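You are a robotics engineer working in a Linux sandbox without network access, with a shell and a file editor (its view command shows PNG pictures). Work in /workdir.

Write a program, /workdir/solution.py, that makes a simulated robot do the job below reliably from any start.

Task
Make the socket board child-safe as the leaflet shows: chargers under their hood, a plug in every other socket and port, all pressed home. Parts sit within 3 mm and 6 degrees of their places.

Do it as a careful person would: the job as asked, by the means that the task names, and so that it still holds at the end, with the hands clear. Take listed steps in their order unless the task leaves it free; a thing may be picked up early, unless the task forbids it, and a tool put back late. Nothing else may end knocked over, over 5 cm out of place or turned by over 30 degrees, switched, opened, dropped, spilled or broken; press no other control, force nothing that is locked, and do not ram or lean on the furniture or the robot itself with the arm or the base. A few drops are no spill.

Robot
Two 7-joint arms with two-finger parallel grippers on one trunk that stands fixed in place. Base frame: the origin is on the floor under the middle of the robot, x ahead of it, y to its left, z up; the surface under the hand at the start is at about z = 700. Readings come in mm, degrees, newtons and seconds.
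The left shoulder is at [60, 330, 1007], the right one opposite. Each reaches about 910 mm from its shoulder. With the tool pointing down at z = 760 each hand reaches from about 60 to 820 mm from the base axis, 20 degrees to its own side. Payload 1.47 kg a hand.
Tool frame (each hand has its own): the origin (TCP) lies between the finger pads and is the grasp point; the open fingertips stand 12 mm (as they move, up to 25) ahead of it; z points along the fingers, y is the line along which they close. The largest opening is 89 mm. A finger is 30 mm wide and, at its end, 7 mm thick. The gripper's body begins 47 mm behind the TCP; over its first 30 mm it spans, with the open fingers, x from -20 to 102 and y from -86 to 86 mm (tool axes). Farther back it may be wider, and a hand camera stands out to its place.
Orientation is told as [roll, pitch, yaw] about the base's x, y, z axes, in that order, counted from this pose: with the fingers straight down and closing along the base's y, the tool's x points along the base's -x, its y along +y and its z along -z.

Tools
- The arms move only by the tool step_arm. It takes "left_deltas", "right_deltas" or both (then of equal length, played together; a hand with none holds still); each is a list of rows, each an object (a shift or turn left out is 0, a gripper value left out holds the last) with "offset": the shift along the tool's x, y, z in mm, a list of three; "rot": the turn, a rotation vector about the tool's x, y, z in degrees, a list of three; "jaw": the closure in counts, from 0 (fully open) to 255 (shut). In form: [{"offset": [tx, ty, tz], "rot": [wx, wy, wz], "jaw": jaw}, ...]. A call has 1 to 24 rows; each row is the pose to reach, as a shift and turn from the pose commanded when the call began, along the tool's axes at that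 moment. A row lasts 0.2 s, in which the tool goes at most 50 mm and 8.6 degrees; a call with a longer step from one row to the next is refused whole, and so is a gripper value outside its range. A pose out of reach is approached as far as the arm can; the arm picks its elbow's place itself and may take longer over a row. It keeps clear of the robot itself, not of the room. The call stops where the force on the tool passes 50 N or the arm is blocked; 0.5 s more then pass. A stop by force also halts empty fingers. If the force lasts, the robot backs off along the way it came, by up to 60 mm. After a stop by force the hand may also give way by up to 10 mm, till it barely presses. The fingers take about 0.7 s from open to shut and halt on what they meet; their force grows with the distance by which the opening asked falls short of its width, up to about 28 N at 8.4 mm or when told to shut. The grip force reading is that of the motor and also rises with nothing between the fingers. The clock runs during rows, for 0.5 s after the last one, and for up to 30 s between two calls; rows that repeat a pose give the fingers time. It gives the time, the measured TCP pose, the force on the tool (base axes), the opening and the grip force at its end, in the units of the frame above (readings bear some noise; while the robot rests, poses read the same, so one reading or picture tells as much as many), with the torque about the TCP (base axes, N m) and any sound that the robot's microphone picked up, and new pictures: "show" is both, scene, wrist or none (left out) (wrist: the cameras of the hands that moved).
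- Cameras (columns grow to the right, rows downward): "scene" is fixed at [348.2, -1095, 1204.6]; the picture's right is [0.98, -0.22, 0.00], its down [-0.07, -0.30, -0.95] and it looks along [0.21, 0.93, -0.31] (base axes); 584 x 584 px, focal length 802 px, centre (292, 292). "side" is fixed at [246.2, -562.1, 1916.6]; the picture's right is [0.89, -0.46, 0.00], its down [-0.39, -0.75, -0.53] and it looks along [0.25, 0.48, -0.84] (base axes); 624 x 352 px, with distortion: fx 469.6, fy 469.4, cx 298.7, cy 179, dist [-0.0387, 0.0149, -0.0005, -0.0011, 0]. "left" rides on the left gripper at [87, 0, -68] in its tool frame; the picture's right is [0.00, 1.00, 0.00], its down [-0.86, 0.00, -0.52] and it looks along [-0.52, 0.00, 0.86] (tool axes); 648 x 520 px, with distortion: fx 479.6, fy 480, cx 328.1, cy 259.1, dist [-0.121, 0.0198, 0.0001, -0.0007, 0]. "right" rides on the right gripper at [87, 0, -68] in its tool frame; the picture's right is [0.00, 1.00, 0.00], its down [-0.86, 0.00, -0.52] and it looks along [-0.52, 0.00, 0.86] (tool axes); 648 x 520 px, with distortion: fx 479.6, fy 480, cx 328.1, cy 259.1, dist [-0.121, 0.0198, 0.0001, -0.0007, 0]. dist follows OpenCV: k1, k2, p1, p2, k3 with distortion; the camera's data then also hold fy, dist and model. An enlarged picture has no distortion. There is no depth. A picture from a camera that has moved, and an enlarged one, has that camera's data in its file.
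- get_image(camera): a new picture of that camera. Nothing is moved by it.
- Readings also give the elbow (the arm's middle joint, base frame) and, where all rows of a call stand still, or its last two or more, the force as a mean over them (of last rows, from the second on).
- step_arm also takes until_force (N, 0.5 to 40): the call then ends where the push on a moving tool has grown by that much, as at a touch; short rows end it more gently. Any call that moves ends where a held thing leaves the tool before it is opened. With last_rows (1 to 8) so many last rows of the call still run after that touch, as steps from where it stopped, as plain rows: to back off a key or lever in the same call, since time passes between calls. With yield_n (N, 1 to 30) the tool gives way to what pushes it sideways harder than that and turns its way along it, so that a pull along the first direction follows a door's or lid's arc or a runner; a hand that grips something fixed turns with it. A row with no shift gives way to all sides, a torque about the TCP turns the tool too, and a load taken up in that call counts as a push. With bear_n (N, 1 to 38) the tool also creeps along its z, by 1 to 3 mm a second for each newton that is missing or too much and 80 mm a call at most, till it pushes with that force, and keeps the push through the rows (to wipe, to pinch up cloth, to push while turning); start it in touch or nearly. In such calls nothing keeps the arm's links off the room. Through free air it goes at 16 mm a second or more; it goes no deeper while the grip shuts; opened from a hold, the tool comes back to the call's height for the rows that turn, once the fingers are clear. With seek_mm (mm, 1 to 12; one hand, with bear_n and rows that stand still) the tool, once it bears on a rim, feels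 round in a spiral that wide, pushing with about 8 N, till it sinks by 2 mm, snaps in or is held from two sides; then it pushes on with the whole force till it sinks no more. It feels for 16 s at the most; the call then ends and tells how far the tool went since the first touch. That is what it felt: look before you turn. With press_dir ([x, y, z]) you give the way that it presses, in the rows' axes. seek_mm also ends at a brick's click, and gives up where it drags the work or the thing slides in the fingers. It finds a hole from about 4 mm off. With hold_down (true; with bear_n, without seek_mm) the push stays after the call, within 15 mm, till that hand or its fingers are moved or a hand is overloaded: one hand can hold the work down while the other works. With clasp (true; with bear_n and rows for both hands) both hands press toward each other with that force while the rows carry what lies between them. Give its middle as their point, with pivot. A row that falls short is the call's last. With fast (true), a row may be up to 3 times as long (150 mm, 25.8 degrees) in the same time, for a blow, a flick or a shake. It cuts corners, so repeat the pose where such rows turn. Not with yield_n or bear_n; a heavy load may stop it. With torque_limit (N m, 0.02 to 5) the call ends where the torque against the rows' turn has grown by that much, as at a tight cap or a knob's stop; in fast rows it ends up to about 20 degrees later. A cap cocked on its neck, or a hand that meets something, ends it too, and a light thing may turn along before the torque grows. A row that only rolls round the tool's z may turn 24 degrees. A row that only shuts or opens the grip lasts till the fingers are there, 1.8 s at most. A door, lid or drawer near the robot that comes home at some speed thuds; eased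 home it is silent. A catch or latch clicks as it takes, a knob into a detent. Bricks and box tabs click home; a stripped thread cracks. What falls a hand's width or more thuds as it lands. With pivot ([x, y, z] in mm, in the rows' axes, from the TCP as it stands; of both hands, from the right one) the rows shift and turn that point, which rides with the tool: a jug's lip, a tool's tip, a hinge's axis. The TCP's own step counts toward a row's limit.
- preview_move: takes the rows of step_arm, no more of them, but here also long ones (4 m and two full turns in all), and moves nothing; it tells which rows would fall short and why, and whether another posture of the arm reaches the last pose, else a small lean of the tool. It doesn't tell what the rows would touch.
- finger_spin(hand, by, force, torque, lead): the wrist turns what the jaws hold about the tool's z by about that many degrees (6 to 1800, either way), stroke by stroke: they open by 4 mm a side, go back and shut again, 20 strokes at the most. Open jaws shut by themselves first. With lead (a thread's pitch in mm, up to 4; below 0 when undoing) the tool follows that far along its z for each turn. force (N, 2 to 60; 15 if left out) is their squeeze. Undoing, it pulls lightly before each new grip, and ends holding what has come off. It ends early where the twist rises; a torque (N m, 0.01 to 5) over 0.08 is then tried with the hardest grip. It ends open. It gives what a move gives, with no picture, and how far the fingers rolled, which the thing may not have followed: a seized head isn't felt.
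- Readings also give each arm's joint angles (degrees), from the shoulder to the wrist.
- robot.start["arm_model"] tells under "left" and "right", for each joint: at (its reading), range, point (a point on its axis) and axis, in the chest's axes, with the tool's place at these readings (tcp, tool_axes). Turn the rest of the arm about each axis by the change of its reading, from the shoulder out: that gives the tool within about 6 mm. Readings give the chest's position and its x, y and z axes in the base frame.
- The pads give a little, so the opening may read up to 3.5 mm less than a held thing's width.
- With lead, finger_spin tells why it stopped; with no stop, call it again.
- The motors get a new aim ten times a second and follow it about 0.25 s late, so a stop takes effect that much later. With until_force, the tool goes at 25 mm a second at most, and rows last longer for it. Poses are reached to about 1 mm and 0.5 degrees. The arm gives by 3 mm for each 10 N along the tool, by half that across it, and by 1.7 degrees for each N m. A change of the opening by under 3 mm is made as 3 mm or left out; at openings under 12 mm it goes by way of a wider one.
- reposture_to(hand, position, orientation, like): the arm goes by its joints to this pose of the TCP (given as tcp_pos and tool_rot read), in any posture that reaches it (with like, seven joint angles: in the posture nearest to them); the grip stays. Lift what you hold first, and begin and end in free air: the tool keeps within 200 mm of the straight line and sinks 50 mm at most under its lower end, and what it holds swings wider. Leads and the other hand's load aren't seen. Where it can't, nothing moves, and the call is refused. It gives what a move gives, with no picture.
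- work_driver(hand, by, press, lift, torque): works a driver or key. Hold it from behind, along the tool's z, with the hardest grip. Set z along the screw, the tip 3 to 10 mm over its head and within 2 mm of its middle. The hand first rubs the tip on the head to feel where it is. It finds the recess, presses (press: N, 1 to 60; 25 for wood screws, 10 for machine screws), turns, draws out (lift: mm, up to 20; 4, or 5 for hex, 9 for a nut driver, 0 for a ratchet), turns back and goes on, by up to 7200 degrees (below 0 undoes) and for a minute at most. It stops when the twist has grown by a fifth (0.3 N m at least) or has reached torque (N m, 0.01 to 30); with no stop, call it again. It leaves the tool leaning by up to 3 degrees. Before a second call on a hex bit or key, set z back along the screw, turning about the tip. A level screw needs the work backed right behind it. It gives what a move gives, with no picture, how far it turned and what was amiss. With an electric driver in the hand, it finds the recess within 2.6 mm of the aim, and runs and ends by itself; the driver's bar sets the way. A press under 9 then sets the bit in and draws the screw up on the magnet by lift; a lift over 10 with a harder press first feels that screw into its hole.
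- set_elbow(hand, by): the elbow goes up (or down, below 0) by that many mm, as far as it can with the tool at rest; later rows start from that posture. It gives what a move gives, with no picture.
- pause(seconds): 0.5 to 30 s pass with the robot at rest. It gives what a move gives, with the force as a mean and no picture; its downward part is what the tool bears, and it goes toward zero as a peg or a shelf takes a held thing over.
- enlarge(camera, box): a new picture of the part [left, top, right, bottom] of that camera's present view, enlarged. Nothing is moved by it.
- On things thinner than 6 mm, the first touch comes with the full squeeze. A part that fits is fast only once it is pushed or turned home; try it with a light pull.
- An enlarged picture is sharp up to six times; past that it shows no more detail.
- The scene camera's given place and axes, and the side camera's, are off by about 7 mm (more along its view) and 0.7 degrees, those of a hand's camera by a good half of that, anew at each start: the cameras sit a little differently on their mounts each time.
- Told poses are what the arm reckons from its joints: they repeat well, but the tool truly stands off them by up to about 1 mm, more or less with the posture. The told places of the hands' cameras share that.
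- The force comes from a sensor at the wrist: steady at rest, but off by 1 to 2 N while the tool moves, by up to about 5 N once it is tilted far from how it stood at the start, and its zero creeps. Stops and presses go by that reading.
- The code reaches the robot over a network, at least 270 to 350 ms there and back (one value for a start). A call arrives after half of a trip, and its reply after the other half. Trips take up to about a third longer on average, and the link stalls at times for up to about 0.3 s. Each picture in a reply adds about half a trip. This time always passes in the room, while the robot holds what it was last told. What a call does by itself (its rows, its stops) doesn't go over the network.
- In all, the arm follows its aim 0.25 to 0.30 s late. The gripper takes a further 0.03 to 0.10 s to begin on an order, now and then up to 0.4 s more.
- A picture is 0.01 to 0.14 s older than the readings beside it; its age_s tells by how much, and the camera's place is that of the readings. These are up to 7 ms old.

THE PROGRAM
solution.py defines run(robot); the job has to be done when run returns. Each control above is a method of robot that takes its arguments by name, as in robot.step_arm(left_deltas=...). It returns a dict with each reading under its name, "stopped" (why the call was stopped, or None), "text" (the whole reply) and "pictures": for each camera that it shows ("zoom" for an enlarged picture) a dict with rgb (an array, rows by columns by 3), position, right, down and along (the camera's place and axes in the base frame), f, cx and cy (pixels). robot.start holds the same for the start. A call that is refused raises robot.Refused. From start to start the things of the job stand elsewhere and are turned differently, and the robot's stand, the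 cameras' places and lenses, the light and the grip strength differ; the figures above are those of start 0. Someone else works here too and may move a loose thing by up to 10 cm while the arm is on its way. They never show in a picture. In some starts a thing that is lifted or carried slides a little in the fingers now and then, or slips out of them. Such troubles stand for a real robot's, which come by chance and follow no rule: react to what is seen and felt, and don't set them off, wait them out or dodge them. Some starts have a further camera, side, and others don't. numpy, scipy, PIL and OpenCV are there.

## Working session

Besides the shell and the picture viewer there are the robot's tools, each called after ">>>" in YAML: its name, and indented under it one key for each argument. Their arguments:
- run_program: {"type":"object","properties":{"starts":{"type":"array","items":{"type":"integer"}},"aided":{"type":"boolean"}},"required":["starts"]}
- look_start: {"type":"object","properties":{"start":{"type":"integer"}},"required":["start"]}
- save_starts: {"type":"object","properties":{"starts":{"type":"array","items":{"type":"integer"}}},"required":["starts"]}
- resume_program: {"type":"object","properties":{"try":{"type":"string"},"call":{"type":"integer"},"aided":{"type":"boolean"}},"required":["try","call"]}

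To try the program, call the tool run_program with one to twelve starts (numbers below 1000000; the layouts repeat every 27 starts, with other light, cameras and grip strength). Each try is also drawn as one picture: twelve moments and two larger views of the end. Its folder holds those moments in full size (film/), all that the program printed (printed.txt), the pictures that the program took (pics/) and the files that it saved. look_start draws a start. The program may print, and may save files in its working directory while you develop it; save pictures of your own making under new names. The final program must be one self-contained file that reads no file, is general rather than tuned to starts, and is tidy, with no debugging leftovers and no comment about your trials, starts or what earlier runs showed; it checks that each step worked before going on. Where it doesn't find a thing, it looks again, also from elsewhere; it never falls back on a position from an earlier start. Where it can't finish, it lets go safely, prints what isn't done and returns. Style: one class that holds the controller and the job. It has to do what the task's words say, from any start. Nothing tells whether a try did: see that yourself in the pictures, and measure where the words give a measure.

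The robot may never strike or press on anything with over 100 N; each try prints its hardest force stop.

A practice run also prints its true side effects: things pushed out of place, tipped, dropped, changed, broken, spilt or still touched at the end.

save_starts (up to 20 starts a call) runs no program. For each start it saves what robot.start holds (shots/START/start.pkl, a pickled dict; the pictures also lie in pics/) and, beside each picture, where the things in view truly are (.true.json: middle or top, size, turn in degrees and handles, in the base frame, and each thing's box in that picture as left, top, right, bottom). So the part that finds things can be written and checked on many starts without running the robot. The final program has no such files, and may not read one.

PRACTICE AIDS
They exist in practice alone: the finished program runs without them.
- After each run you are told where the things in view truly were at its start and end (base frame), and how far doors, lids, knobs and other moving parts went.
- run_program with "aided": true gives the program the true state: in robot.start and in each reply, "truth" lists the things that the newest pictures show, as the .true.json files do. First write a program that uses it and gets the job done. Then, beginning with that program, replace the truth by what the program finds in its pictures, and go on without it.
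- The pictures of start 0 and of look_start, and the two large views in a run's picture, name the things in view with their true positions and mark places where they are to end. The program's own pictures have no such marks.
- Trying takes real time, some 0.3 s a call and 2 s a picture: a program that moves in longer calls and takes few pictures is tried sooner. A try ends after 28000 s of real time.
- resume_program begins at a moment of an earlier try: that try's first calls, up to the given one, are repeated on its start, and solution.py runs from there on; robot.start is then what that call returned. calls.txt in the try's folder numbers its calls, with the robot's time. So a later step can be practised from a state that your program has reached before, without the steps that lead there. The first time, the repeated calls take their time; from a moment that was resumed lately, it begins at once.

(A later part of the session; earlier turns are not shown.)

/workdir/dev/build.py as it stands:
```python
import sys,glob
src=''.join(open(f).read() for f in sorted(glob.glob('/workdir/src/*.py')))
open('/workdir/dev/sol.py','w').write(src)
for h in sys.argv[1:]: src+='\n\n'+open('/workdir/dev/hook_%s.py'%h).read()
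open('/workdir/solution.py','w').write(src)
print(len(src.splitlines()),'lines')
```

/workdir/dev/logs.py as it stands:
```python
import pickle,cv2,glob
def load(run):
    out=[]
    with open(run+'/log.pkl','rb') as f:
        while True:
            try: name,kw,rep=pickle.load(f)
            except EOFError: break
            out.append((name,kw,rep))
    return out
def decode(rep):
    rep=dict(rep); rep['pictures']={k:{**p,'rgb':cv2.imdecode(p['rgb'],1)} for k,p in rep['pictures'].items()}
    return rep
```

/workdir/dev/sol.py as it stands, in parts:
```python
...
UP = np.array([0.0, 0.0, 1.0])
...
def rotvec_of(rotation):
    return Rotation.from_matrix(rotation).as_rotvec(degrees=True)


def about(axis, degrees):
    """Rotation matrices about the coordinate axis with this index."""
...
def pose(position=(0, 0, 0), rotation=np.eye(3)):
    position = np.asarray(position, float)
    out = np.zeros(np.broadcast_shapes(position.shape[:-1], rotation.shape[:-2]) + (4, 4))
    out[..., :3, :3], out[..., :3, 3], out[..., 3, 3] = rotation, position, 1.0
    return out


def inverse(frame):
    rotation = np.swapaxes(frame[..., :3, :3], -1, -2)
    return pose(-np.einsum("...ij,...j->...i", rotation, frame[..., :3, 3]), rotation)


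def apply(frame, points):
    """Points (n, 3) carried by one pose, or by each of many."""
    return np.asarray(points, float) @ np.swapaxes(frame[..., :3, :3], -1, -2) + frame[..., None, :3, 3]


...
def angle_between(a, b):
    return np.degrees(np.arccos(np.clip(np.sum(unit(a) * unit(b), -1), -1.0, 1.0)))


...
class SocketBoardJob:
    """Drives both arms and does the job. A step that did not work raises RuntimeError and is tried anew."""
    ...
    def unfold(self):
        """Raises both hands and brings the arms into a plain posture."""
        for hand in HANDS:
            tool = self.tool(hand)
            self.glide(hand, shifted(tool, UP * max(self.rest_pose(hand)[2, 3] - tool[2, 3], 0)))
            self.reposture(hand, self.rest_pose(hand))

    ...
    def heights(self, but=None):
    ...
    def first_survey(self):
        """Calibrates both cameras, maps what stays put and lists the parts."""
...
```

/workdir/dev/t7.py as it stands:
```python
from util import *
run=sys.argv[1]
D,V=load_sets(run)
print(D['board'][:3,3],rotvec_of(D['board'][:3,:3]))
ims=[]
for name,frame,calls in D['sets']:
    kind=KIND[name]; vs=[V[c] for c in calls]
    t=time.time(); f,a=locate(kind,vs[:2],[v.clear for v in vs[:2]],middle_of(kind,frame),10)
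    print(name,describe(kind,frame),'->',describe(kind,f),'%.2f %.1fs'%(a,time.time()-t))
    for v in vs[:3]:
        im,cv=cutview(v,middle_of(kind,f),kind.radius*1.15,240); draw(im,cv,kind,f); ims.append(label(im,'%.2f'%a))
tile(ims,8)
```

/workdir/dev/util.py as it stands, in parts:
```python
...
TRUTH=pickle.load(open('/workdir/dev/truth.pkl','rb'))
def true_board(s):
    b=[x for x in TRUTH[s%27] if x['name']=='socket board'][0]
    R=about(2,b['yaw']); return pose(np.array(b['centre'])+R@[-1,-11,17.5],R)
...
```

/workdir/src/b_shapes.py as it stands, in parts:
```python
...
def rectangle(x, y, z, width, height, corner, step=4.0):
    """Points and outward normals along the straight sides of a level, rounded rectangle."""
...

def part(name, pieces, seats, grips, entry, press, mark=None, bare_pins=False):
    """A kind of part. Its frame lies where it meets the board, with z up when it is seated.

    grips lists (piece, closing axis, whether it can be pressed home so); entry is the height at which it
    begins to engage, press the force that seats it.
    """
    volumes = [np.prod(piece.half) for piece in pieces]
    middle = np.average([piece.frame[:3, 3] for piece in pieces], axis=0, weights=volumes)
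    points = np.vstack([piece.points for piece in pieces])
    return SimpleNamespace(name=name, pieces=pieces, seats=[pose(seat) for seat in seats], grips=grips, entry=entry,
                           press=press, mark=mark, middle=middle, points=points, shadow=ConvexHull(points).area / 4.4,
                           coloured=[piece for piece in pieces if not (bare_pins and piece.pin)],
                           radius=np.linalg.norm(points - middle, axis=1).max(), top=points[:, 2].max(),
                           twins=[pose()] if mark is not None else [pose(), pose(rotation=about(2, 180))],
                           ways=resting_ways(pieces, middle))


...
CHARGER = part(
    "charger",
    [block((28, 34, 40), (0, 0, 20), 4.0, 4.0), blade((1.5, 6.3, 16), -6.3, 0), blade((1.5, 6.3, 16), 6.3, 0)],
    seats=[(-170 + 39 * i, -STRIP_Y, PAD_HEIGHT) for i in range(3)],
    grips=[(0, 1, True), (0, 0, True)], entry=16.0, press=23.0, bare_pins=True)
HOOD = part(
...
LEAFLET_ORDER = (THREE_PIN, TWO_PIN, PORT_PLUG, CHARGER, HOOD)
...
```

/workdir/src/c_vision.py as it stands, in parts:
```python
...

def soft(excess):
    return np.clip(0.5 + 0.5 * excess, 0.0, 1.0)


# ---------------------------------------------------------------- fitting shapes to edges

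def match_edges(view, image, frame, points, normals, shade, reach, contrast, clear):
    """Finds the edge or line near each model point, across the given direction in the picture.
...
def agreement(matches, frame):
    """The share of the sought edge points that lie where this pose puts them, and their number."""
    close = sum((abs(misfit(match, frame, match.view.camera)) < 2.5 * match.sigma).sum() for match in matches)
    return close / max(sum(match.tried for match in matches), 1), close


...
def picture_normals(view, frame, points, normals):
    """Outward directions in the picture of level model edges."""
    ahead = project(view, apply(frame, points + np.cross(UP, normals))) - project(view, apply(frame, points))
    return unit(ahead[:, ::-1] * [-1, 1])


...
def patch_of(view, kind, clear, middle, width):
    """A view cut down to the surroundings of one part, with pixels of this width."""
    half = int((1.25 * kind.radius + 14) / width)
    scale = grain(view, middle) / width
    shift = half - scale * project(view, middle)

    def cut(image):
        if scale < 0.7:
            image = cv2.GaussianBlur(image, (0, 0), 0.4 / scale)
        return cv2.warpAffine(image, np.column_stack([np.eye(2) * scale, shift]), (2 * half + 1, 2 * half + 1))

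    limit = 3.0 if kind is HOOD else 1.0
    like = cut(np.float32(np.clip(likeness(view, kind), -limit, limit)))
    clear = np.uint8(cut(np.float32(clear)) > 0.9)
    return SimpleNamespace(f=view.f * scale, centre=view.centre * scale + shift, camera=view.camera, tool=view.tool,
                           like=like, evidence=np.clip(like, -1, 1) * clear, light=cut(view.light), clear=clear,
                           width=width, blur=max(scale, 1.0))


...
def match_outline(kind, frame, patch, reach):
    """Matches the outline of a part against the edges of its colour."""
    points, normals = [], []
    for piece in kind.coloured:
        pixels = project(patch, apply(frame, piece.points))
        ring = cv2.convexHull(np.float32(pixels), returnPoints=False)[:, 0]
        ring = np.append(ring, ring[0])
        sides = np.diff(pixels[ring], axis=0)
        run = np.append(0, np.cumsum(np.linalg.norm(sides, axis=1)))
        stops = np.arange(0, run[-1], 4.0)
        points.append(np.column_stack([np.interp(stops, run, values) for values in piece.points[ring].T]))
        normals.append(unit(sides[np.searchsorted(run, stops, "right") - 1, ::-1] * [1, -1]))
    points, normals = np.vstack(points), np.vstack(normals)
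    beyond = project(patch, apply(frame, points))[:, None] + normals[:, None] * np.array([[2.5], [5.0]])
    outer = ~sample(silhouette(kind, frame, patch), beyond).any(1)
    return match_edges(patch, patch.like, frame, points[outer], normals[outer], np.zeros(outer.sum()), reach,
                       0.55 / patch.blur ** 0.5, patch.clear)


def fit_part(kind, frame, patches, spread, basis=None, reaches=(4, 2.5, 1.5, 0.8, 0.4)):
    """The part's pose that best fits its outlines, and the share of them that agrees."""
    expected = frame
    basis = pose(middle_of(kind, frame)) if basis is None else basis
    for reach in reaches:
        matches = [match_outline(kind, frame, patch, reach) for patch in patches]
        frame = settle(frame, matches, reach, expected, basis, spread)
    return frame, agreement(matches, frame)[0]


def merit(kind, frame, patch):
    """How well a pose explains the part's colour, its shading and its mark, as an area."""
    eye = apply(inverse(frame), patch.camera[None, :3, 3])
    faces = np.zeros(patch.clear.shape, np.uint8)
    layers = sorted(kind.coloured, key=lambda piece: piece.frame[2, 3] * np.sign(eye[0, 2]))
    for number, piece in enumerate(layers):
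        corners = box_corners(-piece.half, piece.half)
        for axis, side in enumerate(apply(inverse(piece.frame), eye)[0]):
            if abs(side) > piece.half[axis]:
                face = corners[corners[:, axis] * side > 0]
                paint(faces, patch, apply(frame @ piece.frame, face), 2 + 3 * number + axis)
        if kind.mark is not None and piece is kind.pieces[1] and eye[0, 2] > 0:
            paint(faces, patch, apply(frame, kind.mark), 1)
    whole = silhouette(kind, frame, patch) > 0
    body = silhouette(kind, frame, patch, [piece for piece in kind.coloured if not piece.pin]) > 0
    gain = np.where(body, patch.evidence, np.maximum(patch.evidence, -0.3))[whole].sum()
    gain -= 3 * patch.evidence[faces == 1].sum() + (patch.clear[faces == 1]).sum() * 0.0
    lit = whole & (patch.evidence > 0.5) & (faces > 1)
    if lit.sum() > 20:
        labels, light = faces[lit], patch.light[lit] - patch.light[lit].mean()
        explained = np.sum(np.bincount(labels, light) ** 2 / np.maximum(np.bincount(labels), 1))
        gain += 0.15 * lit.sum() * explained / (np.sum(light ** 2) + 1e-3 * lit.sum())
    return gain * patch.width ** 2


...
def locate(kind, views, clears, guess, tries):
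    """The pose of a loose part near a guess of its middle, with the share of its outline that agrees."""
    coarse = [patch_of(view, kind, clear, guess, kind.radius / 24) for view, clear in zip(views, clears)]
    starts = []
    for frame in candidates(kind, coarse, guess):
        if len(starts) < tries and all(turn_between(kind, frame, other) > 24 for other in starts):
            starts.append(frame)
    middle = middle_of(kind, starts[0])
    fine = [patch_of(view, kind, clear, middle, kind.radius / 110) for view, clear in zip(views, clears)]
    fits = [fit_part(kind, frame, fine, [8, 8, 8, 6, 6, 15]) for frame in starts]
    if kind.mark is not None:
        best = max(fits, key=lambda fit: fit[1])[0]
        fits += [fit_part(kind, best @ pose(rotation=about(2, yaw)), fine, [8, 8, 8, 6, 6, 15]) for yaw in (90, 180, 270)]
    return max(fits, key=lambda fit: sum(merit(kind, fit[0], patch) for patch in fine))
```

View /workdir/dev/m1.png

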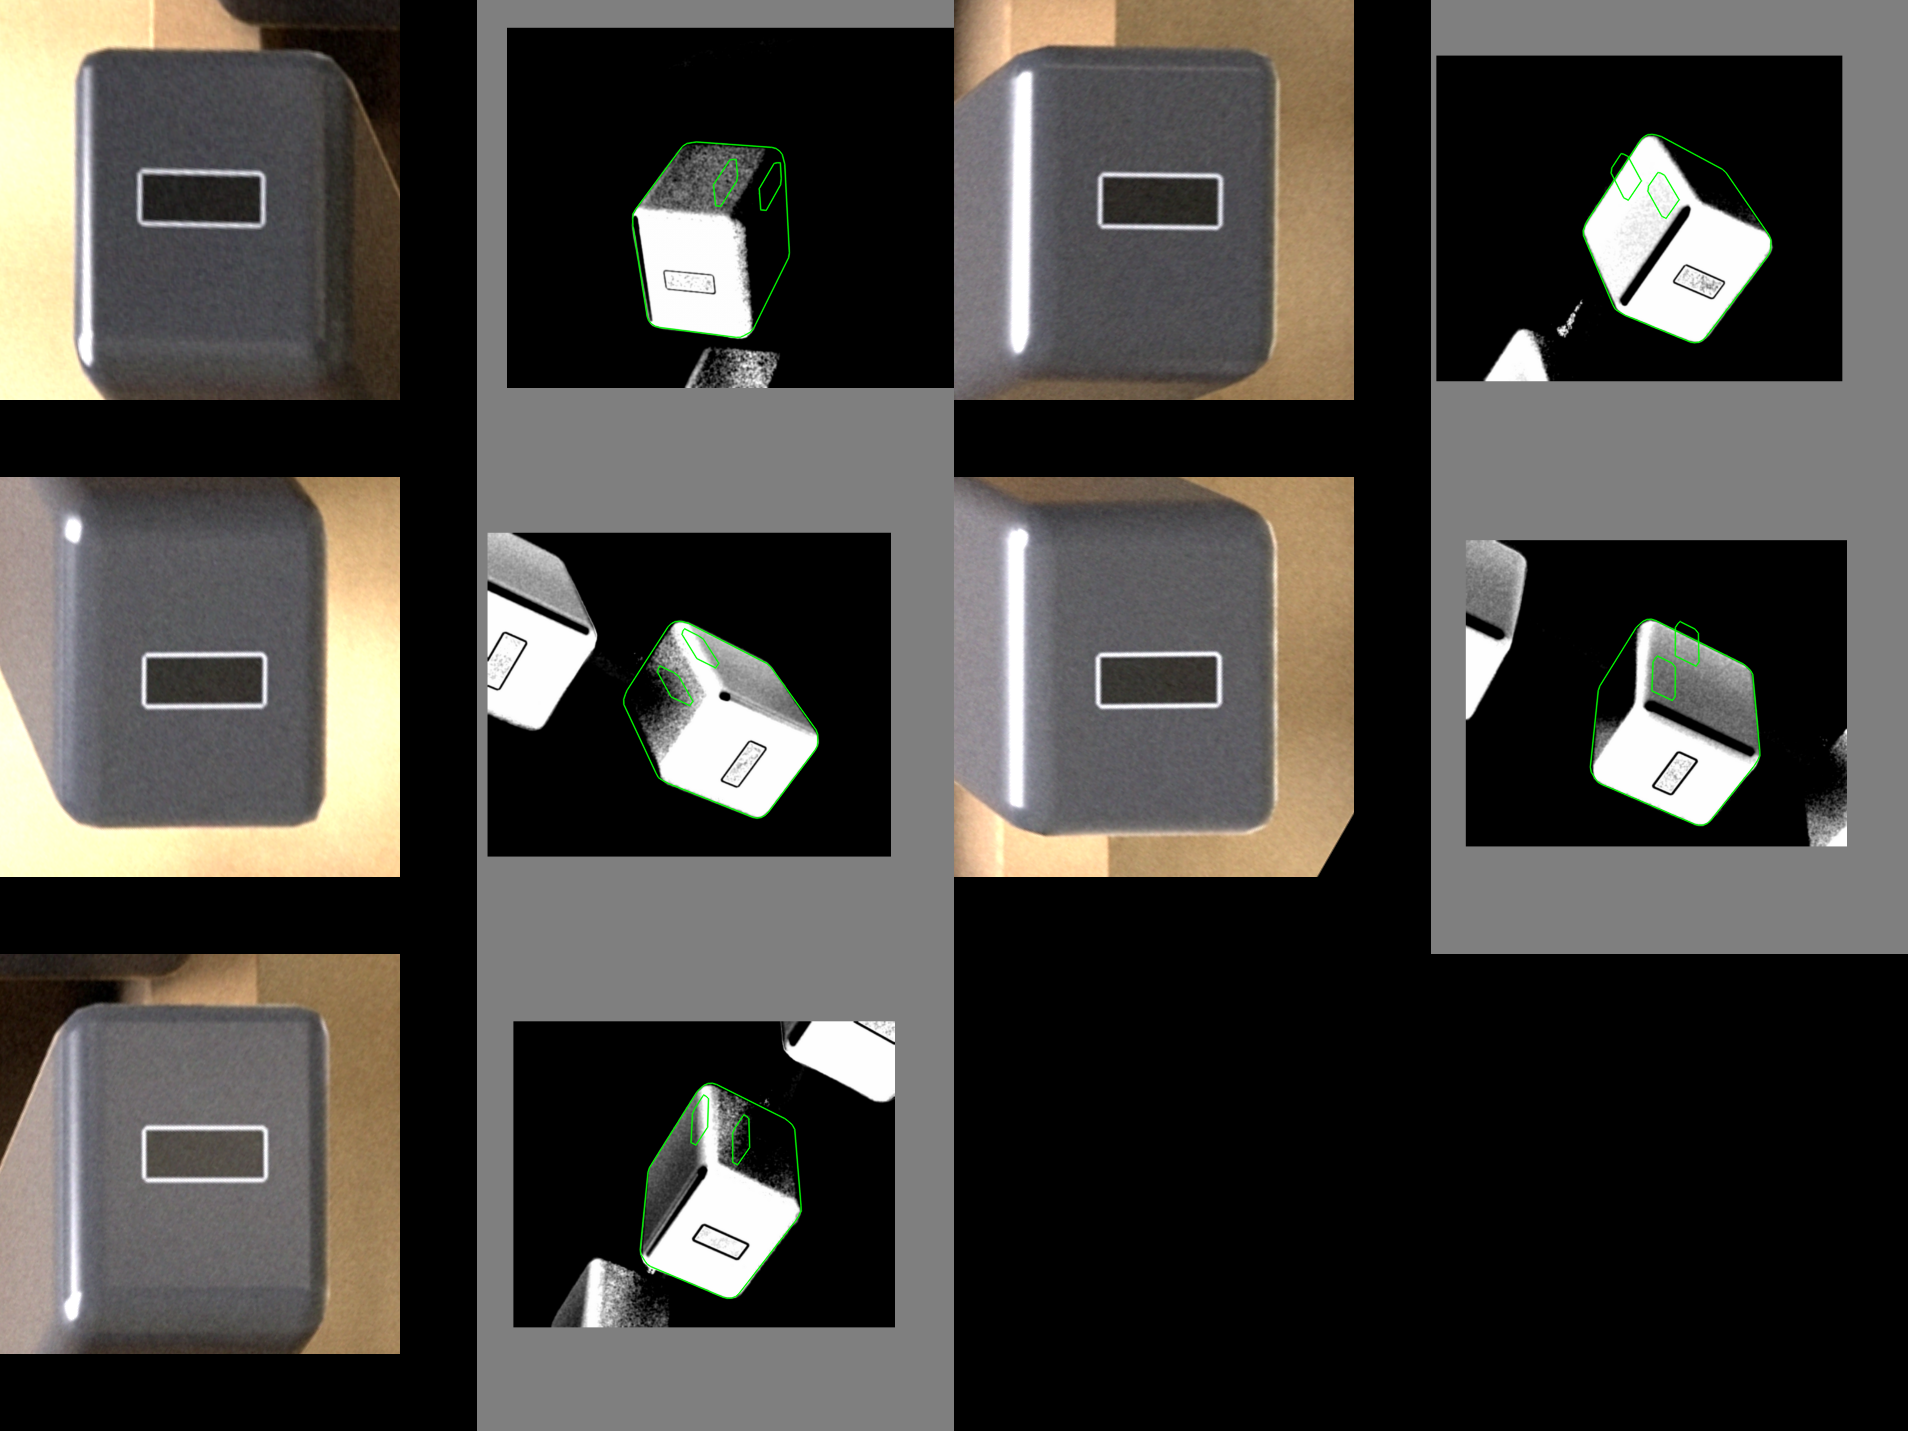

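```bash
cd /workdir && python - <<'E'
s=open('src/b_shapes.py').read()
s=s.replace('''def part(name, pieces, seats, grips, entry, press, mark=None, bare_pins=False):
    """A kind of part. Its frame lies where it meets the board, with z up when it is seated.

    grips lists (piece, closing axis, whether it can be pressed home so); entry is the height at which it
    begins to engage, press the force that seats it.
    """''','''def part(name, pieces, seats, grips, entry, press, mark=None, outlet=None):
    """A kind of part. Its frame lies where it meets the board, with z up when it is seated.

    grips lists (piece, closing axis, whether it can be pressed home so); entry is the height at which it
    begins to engage, press the force that seats it. A keyed plug has a mark; a charger has an outlet and bare pins.
    """''')
s=s.replace('''                           press=press, mark=mark, middle=middle, points=points, shadow=ConvexHull(points).area / 4.4,
                           coloured=[piece for piece in pieces if not (bare_pins and piece.pin)],
''','''                           press=press, mark=mark, outlet=outlet, middle=middle, points=points,
                           shadow=ConvexHull(points).area / 4.4,
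                           coloured=[piece for piece in pieces if not (outlet and piece.pin)],
''')
s=s.replace("entry=16.0, press=23.0, bare_pins=True)","entry=16.0, press=23.0, outlet=rectangle(0, 0, 40, 12.1, 5.2, 1.0, 1.4))")
open('src/b_shapes.py','w').write(s)
s=open('src/c_vision.py').read()
s=s.replace('''def soft(excess):
    return np.clip(0.5 + 0.5 * excess, 0.0, 1.0)


''','')
s=s.replace('''    clear = np.uint8(cut(np.float32(clear)) > 0.9)
    return SimpleNamespace(f=view.f * scale, centre=view.centre * scale + shift, camera=view.camera, tool=view.tool,
                           like=like, evidence=np.clip(like, -1, 1) * clear, light=cut(view.light), clear=clear,
                           width=width, blur=max(scale, 1.0))
''','''    clear, light = np.uint8(cut(np.float32(clear)) > 0.9), cut(view.light)
    return SimpleNamespace(f=view.f * scale, centre=view.centre * scale + shift, camera=view.camera, tool=view.tool,
                           edges=-light / 0.3 if kind is CHARGER else like, evidence=np.clip(like, -1, 1) * clear,
                           light=light, clear=clear, width=width, blur=max(scale, 1.0))
''')
s=s.replace('''    return match_edges(patch, patch.like, frame, points[outer], normals[outer], np.zeros(outer.sum()), reach,
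                       0.55 / patch.blur ** 0.5, patch.clear)
''','''    return match_edges(patch, patch.edges, frame, points[outer], normals[outer], np.zeros(outer.sum()), reach,
                       0.55 / patch.blur ** 0.5, patch.clear)


def match_outlet(kind, frame, patches, reach):
    """Matches the light line round a charger's outlet in the patches that look onto it."""
    matches = []
    for patch in patches if kind.outlet else ():
        points, normals = kind.outlet
        if angle_between(patch.camera[:3, 3] - apply(frame, points)[0], frame[:3, 2]) < 72:
            matches.append(match_edges(patch, patch.light, frame, points, picture_normals(patch, frame, points, normals),
                                       np.ones(len(points)), reach, 0.05, patch.clear))
    return matches
''')
s=s.replace('''        matches = [match_outline(kind, frame, patch, reach) for patch in patches]
''','''        matches = [match_outline(kind, frame, patch, reach) for patch in patches]
        matches += match_outlet(kind, frame, patches, min(reach, 2))
''')
s=s.replace('''    gain = np.where(body, patch.evidence, np.maximum(patch.evidence, -0.3))[whole].sum()
    gain -= 3 * patch.evidence[faces == 1].sum() + (patch.clear[faces == 1]).sum() * 0.0
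''','''    hidden_pin = -0.3 if frame[2, 2] > 0.7 else -1.0
    gain = np.where(body, patch.evidence, np.maximum(patch.evidence, hidden_pin))[whole].sum()
    gain -= 3 * patch.evidence[faces == 1].sum()
''')
s=s.replace('''    return gain * patch.width ** 2
''','''    outlet = match_outlet(kind, frame, [patch], 0.5)
    return gain * patch.width ** 2 + (400 * (agreement(outlet, frame)[0] - 0.4) if outlet else 0)
''')
s=s.replace('''    fits = [fit_part(kind, frame, fine, [8, 8, 8, 6, 6, 15]) for frame in starts]
    if kind.mark is not None:
        best = max(fits, key=lambda fit: fit[1])[0]
        fits += [fit_part(kind, best @ pose(rotation=about(2, yaw)), fine, [8, 8, 8, 6, 6, 15]) for yaw in (90, 180, 270)]
    return max(fits, key=lambda fit: sum(merit(kind, fit[0], patch) for patch in fine))
''','''
    def best_of(frames):
        fits = [fit_part(kind, frame, fine, [8, 8, 8, 6, 6, 15]) for frame in frames]
        return max(fits, key=lambda fit: sum(merit(kind, fit[0], patch) for patch in fine))

    best = best_of(starts)[0]
    hub = kind.pieces[0].frame
    turns = [about(2, yaw) for yaw in (0, 90, 180, 270)] + [about(0, 180)]
    return best_of([best @ hub @ pose(rotation=rotation) @ inverse(hub) for rotation in turns])
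''')
open('src/c_vision.py','w').write(s)
E
python dev/build.py >/dev/null; python dev/t7.py runs/012_start11
```

```text
[638.65 -63.31 755.55] [   0.33    0.07 -172.68]
three-pin plug [752.8 374.7 740. ] tilt 1 yaw 124 -> [753.8 373.9 738.9] tilt 1 yaw -53 0.88 1.2s
three-pin plug [824.3 423.1 739.9] tilt 1 yaw -164 -> [824.7 422.  739.1] tilt 0 yaw -72 0.95 1.2s
three-pin plug [870.8 308.1 739.2] tilt 1 yaw 10 -> [871.1 307.5 738.7] tilt 0 yaw -172 0.91 1.3s
three-pin plug [623.9 145.5 733.9] tilt 0 yaw -4 -> [624.8 145.1 738.6] tilt 2 yaw -5 0.72 1.3s
three-pin plug [707.9 501.  726.6] tilt 44 yaw -23 -> [709.3 501.4 723.4] tilt 51 yaw -10 0.92 1.2s
three-pin plug [671.4 539.2 714.8] tilt 132 yaw 142 -> [671.8 539.6 714.6] tilt 130 yaw 144 0.61 1.2s
two-pin plug [ 547.9 -245.7  738.5] tilt 0 yaw 91 -> [ 549.  -246.3  740.9] tilt 1 yaw 90 0.83 1.0s
two-pin plug [ 658.8 -245.8  741.3] tilt 0 yaw 91 -> [ 659.  -246.4  740.7] tilt 0 yaw 90 0.79 0.9s
port plug [ 585.3 -321.5  744. ] tilt 180 yaw -89 -> [ 585.8 -321.7  741. ] tilt 3 yaw 90 0.83 0.8s
port plug [ 539.5 -321.5  744.4] tilt 180 yaw -90 -> [ 539.7 -321.4  740.9] tilt 2 yaw 89 0.71 0.8s
hood [ 857.3 -284.2  740.6] tilt 90 yaw 160 -> [ 856.1 -284.8  740.1] tilt 90 yaw 158 0.98 0.6s
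charger [662.6 405.3 751.5] tilt 0 yaw 90 -> [663.4 405.2 756.1] tilt 1 yaw 90 0.68 0.6s
charger [597.7 405.2 750.7] tilt 0 yaw 90 -> [599.5 405.  755.8] tilt 0 yaw 90 0.68 0.6s
```

```bash
cd /workdir && cat > dev/t8.py <<'E'
from util import *
for t in TRUTH[11]: print(t['name'],t['centre'],t['size'],t['yaw'],t['tilt'],t['foot_top_z'])
for k in LEAFLET_ORDER: print(k.name,k.middle,[(round(angle_between(w.rotation[:,2],UP)),round(w.rock),round(w.height,1)) for w in k.ways])
print(true_board(11)[:3,3])
E
python dev/t8.py
```

```text
socket board [641.0, -74.0, 739.0] [430.0, 200.0, 50.0] -173.0 0 [713.0, 765.0]
wall charger [536.0, 405.0, 747.0] [28.0, 34.0, 56.0] -90.0 0 [719.0, 775.0]
wall charger [600.0, 405.0, 747.0] [28.0, 34.0, 56.0] -90.0 0 [719.0, 775.0]
wall charger [664.0, 405.0, 747.0] [28.0, 34.0, 56.0] -90.0 0 [719.0, 775.0]
three-pin safety plug [712.0, 498.0, 718.0] [36.0, 36.0, 34.0] -10.0 52 [687.0, 748.0]
three-pin safety plug [872.0, 307.0, 732.0] [36.0, 36.0, 34.0] -173.0 0 [715.0, 749.0]
three-pin safety plug [625.0, 145.0, 732.0] [36.0, 36.0, 34.0] -5.0 0 [715.0, 749.0]
three-pin safety plug [826.0, 422.0, 732.0] [36.0, 36.0, 34.0] -72.0 0 [715.0, 749.0]
three-pin safety plug [675.0, 543.0, 716.0] [36.0, 36.0, 34.0] 145.0 131 [691.0, 740.0]
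three-pin safety plug [754.0, 374.0, 732.0] [36.0, 36.0, 34.0] -53.0 0 [715.0, 749.0]
two-pin safety plug [550.0, -245.0, 735.0] [30.0, 22.0, 33.0] -90.0 0 [719.0, 752.0]
two-pin safety plug [605.0, -245.0, 735.0] [30.0, 22.0, 33.0] -90.0 0 [719.0, 752.0]
two-pin safety plug [660.0, -245.0, 735.0] [30.0, 22.0, 33.0] -90.0 0 [719.0, 752.0]
port plug [541.0, -320.0, 738.0] [13.0, 18.0, 24.0] -90.0 0 [726.0, 750.0]
port plug [587.0, -320.0, 738.0] [13.0, 18.0, 24.0] -90.0 0 [726.0, 750.0]
port plug [633.0, -320.0, 738.0] [13.0, 18.0, 24.0] -90.0 0 [726.0, 750.0]
three-pin plug [ 0.   -0.12  5.01] [(132, 23, np.float64(15.0)), (132, 23, np.float64(15.0)), (180, 18, np.float64(17.0)), (115, 20, np.float64(17.2)), (115, 20, np.float64(17.2)), (62, 16, np.float64(15.5)), (62, 16, np.float64(15.4)), (62, 16, np.float64(15.4)), (62, 16, np.float64(15.5)), (44, 7, np.float64(15.0)), (44, 7, np.float64(15.0)), (0, 11, np.float64(17.0))]
two-pin plug [0.   0.   6.05] [(111, 41, np.float64(11.0)), (111, 41, np.float64(11.0)), (180, 20, np.float64(17.0)), (111, 21, np.float64(14.7)), (111, 21, np.float64(14.7)), (64, 8, np.float64(13.1)), (64, 8, np.float64(13.1)), (0, 6, np.float64(16.0))]
port plug [0.   0.   6.04] [(90, 32, np.float64(6.5)), (90, 32, np.float64(6.5)), (180, 27, np.float64(15.0)), (90, 24, np.float64(9.0)), (90, 24, np.float64(9.0)), (0, 7, np.float64(9.0))]
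charger [ 0.    0.   19.78] [(90, 43, np.float64(14.0)), (90, 43, np.float64(14.0)), (90, 30, np.float64(17.0)), (90, 30, np.float64(17.0)), (180, 26, np.float64(40.0)), (0, 4, np.float64(16.0))]
hood [ 0.    0.   29.22] [(90, 47, np.float64(25.5)), (90, 47, np.float64(25.5)), (0, 41, np.float64(0.0)), (142, 5, np.float64(60.0)), (142, 5, np.float64(60.0)), (180, 5, np.float64(72.6)), (90, 21, np.float64(65.5)), (90, 21, np.float64(65.5))]
[640.65 -62.96 756.5 ]
```

```bash
cd /workdir && cat > dev/replay.py <<'E'
import logs
class Diverged(BaseException): pass
class Replay:
    class Refused(Exception): pass
    def __init__(s,run,stop=None):
        s.L=logs.load(run); s.start=logs.decode(s.L[0][2]); s._n=1; s.stop=stop
    def __getattr__(s,name):
        def call(**kw):
            if s._n>=len(s.L) or (s.stop and s._n>=s.stop): raise Diverged('end at %d'%s._n)
            n,k,rep=s.L[s._n]
            if n!=name: raise Diverged('call %d: %s instead of %s'%(s._n,name,n))
            s._n+=1
            if isinstance(rep,str): raise s.Refused(rep)
            return logs.decode(rep)
        return call
E
cat > dev/t8.py <<'E'
from util import *
from replay import *
r=Replay('runs/012_start11'); job=SocketBoardJob(r)
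old=job.calibrate_camera
def cal(h,o):
    old(h,o); print(h,job.board[:3,3],rotvec_of(job.board[:3,:3]),(inverse(job.told_mount[h])@job.mount[h])[:3,3],rotvec_of((inverse(job.told_mount[h])@job.mount[h])[:3,:3]))
job.calibrate_camera=cal
job.unfold(); job.first_survey(); print(true_board(11)[:3,3])
pickle.dump(dict(ground=job.ground,mat=job.mat,level=job.level,arms=job.arms,leaflet=job.leaflet,board=job.board,loose=[(i.kind.name,i.frame) for i in job.loose]),open('dev/world11.pkl','wb'))
H=job.heights(); cv2.imwrite('dev/m1.png',cv2.applyColorMap(np.uint8(np.clip((H-690)*2.5,0,255))[100:800,150:550],cv2.COLORMAP_TURBO))
E
time python dev/t8.py
```

```text
left [639.67 -61.69 757.6 ] [   0.71    0.37 -172.62] [-1.27 -0.31 -0.67] [-0.5   0.45 -0.06]
right [638.65 -63.31 755.55] [   0.33    0.07 -172.68] [ 1.06 -2.03 -1.52] [ 0.19  0.23 -0.76]
[640.65 -62.96 756.5 ]
real	0m20.319s
user	0m20.215s
sys	0m0.693s
```

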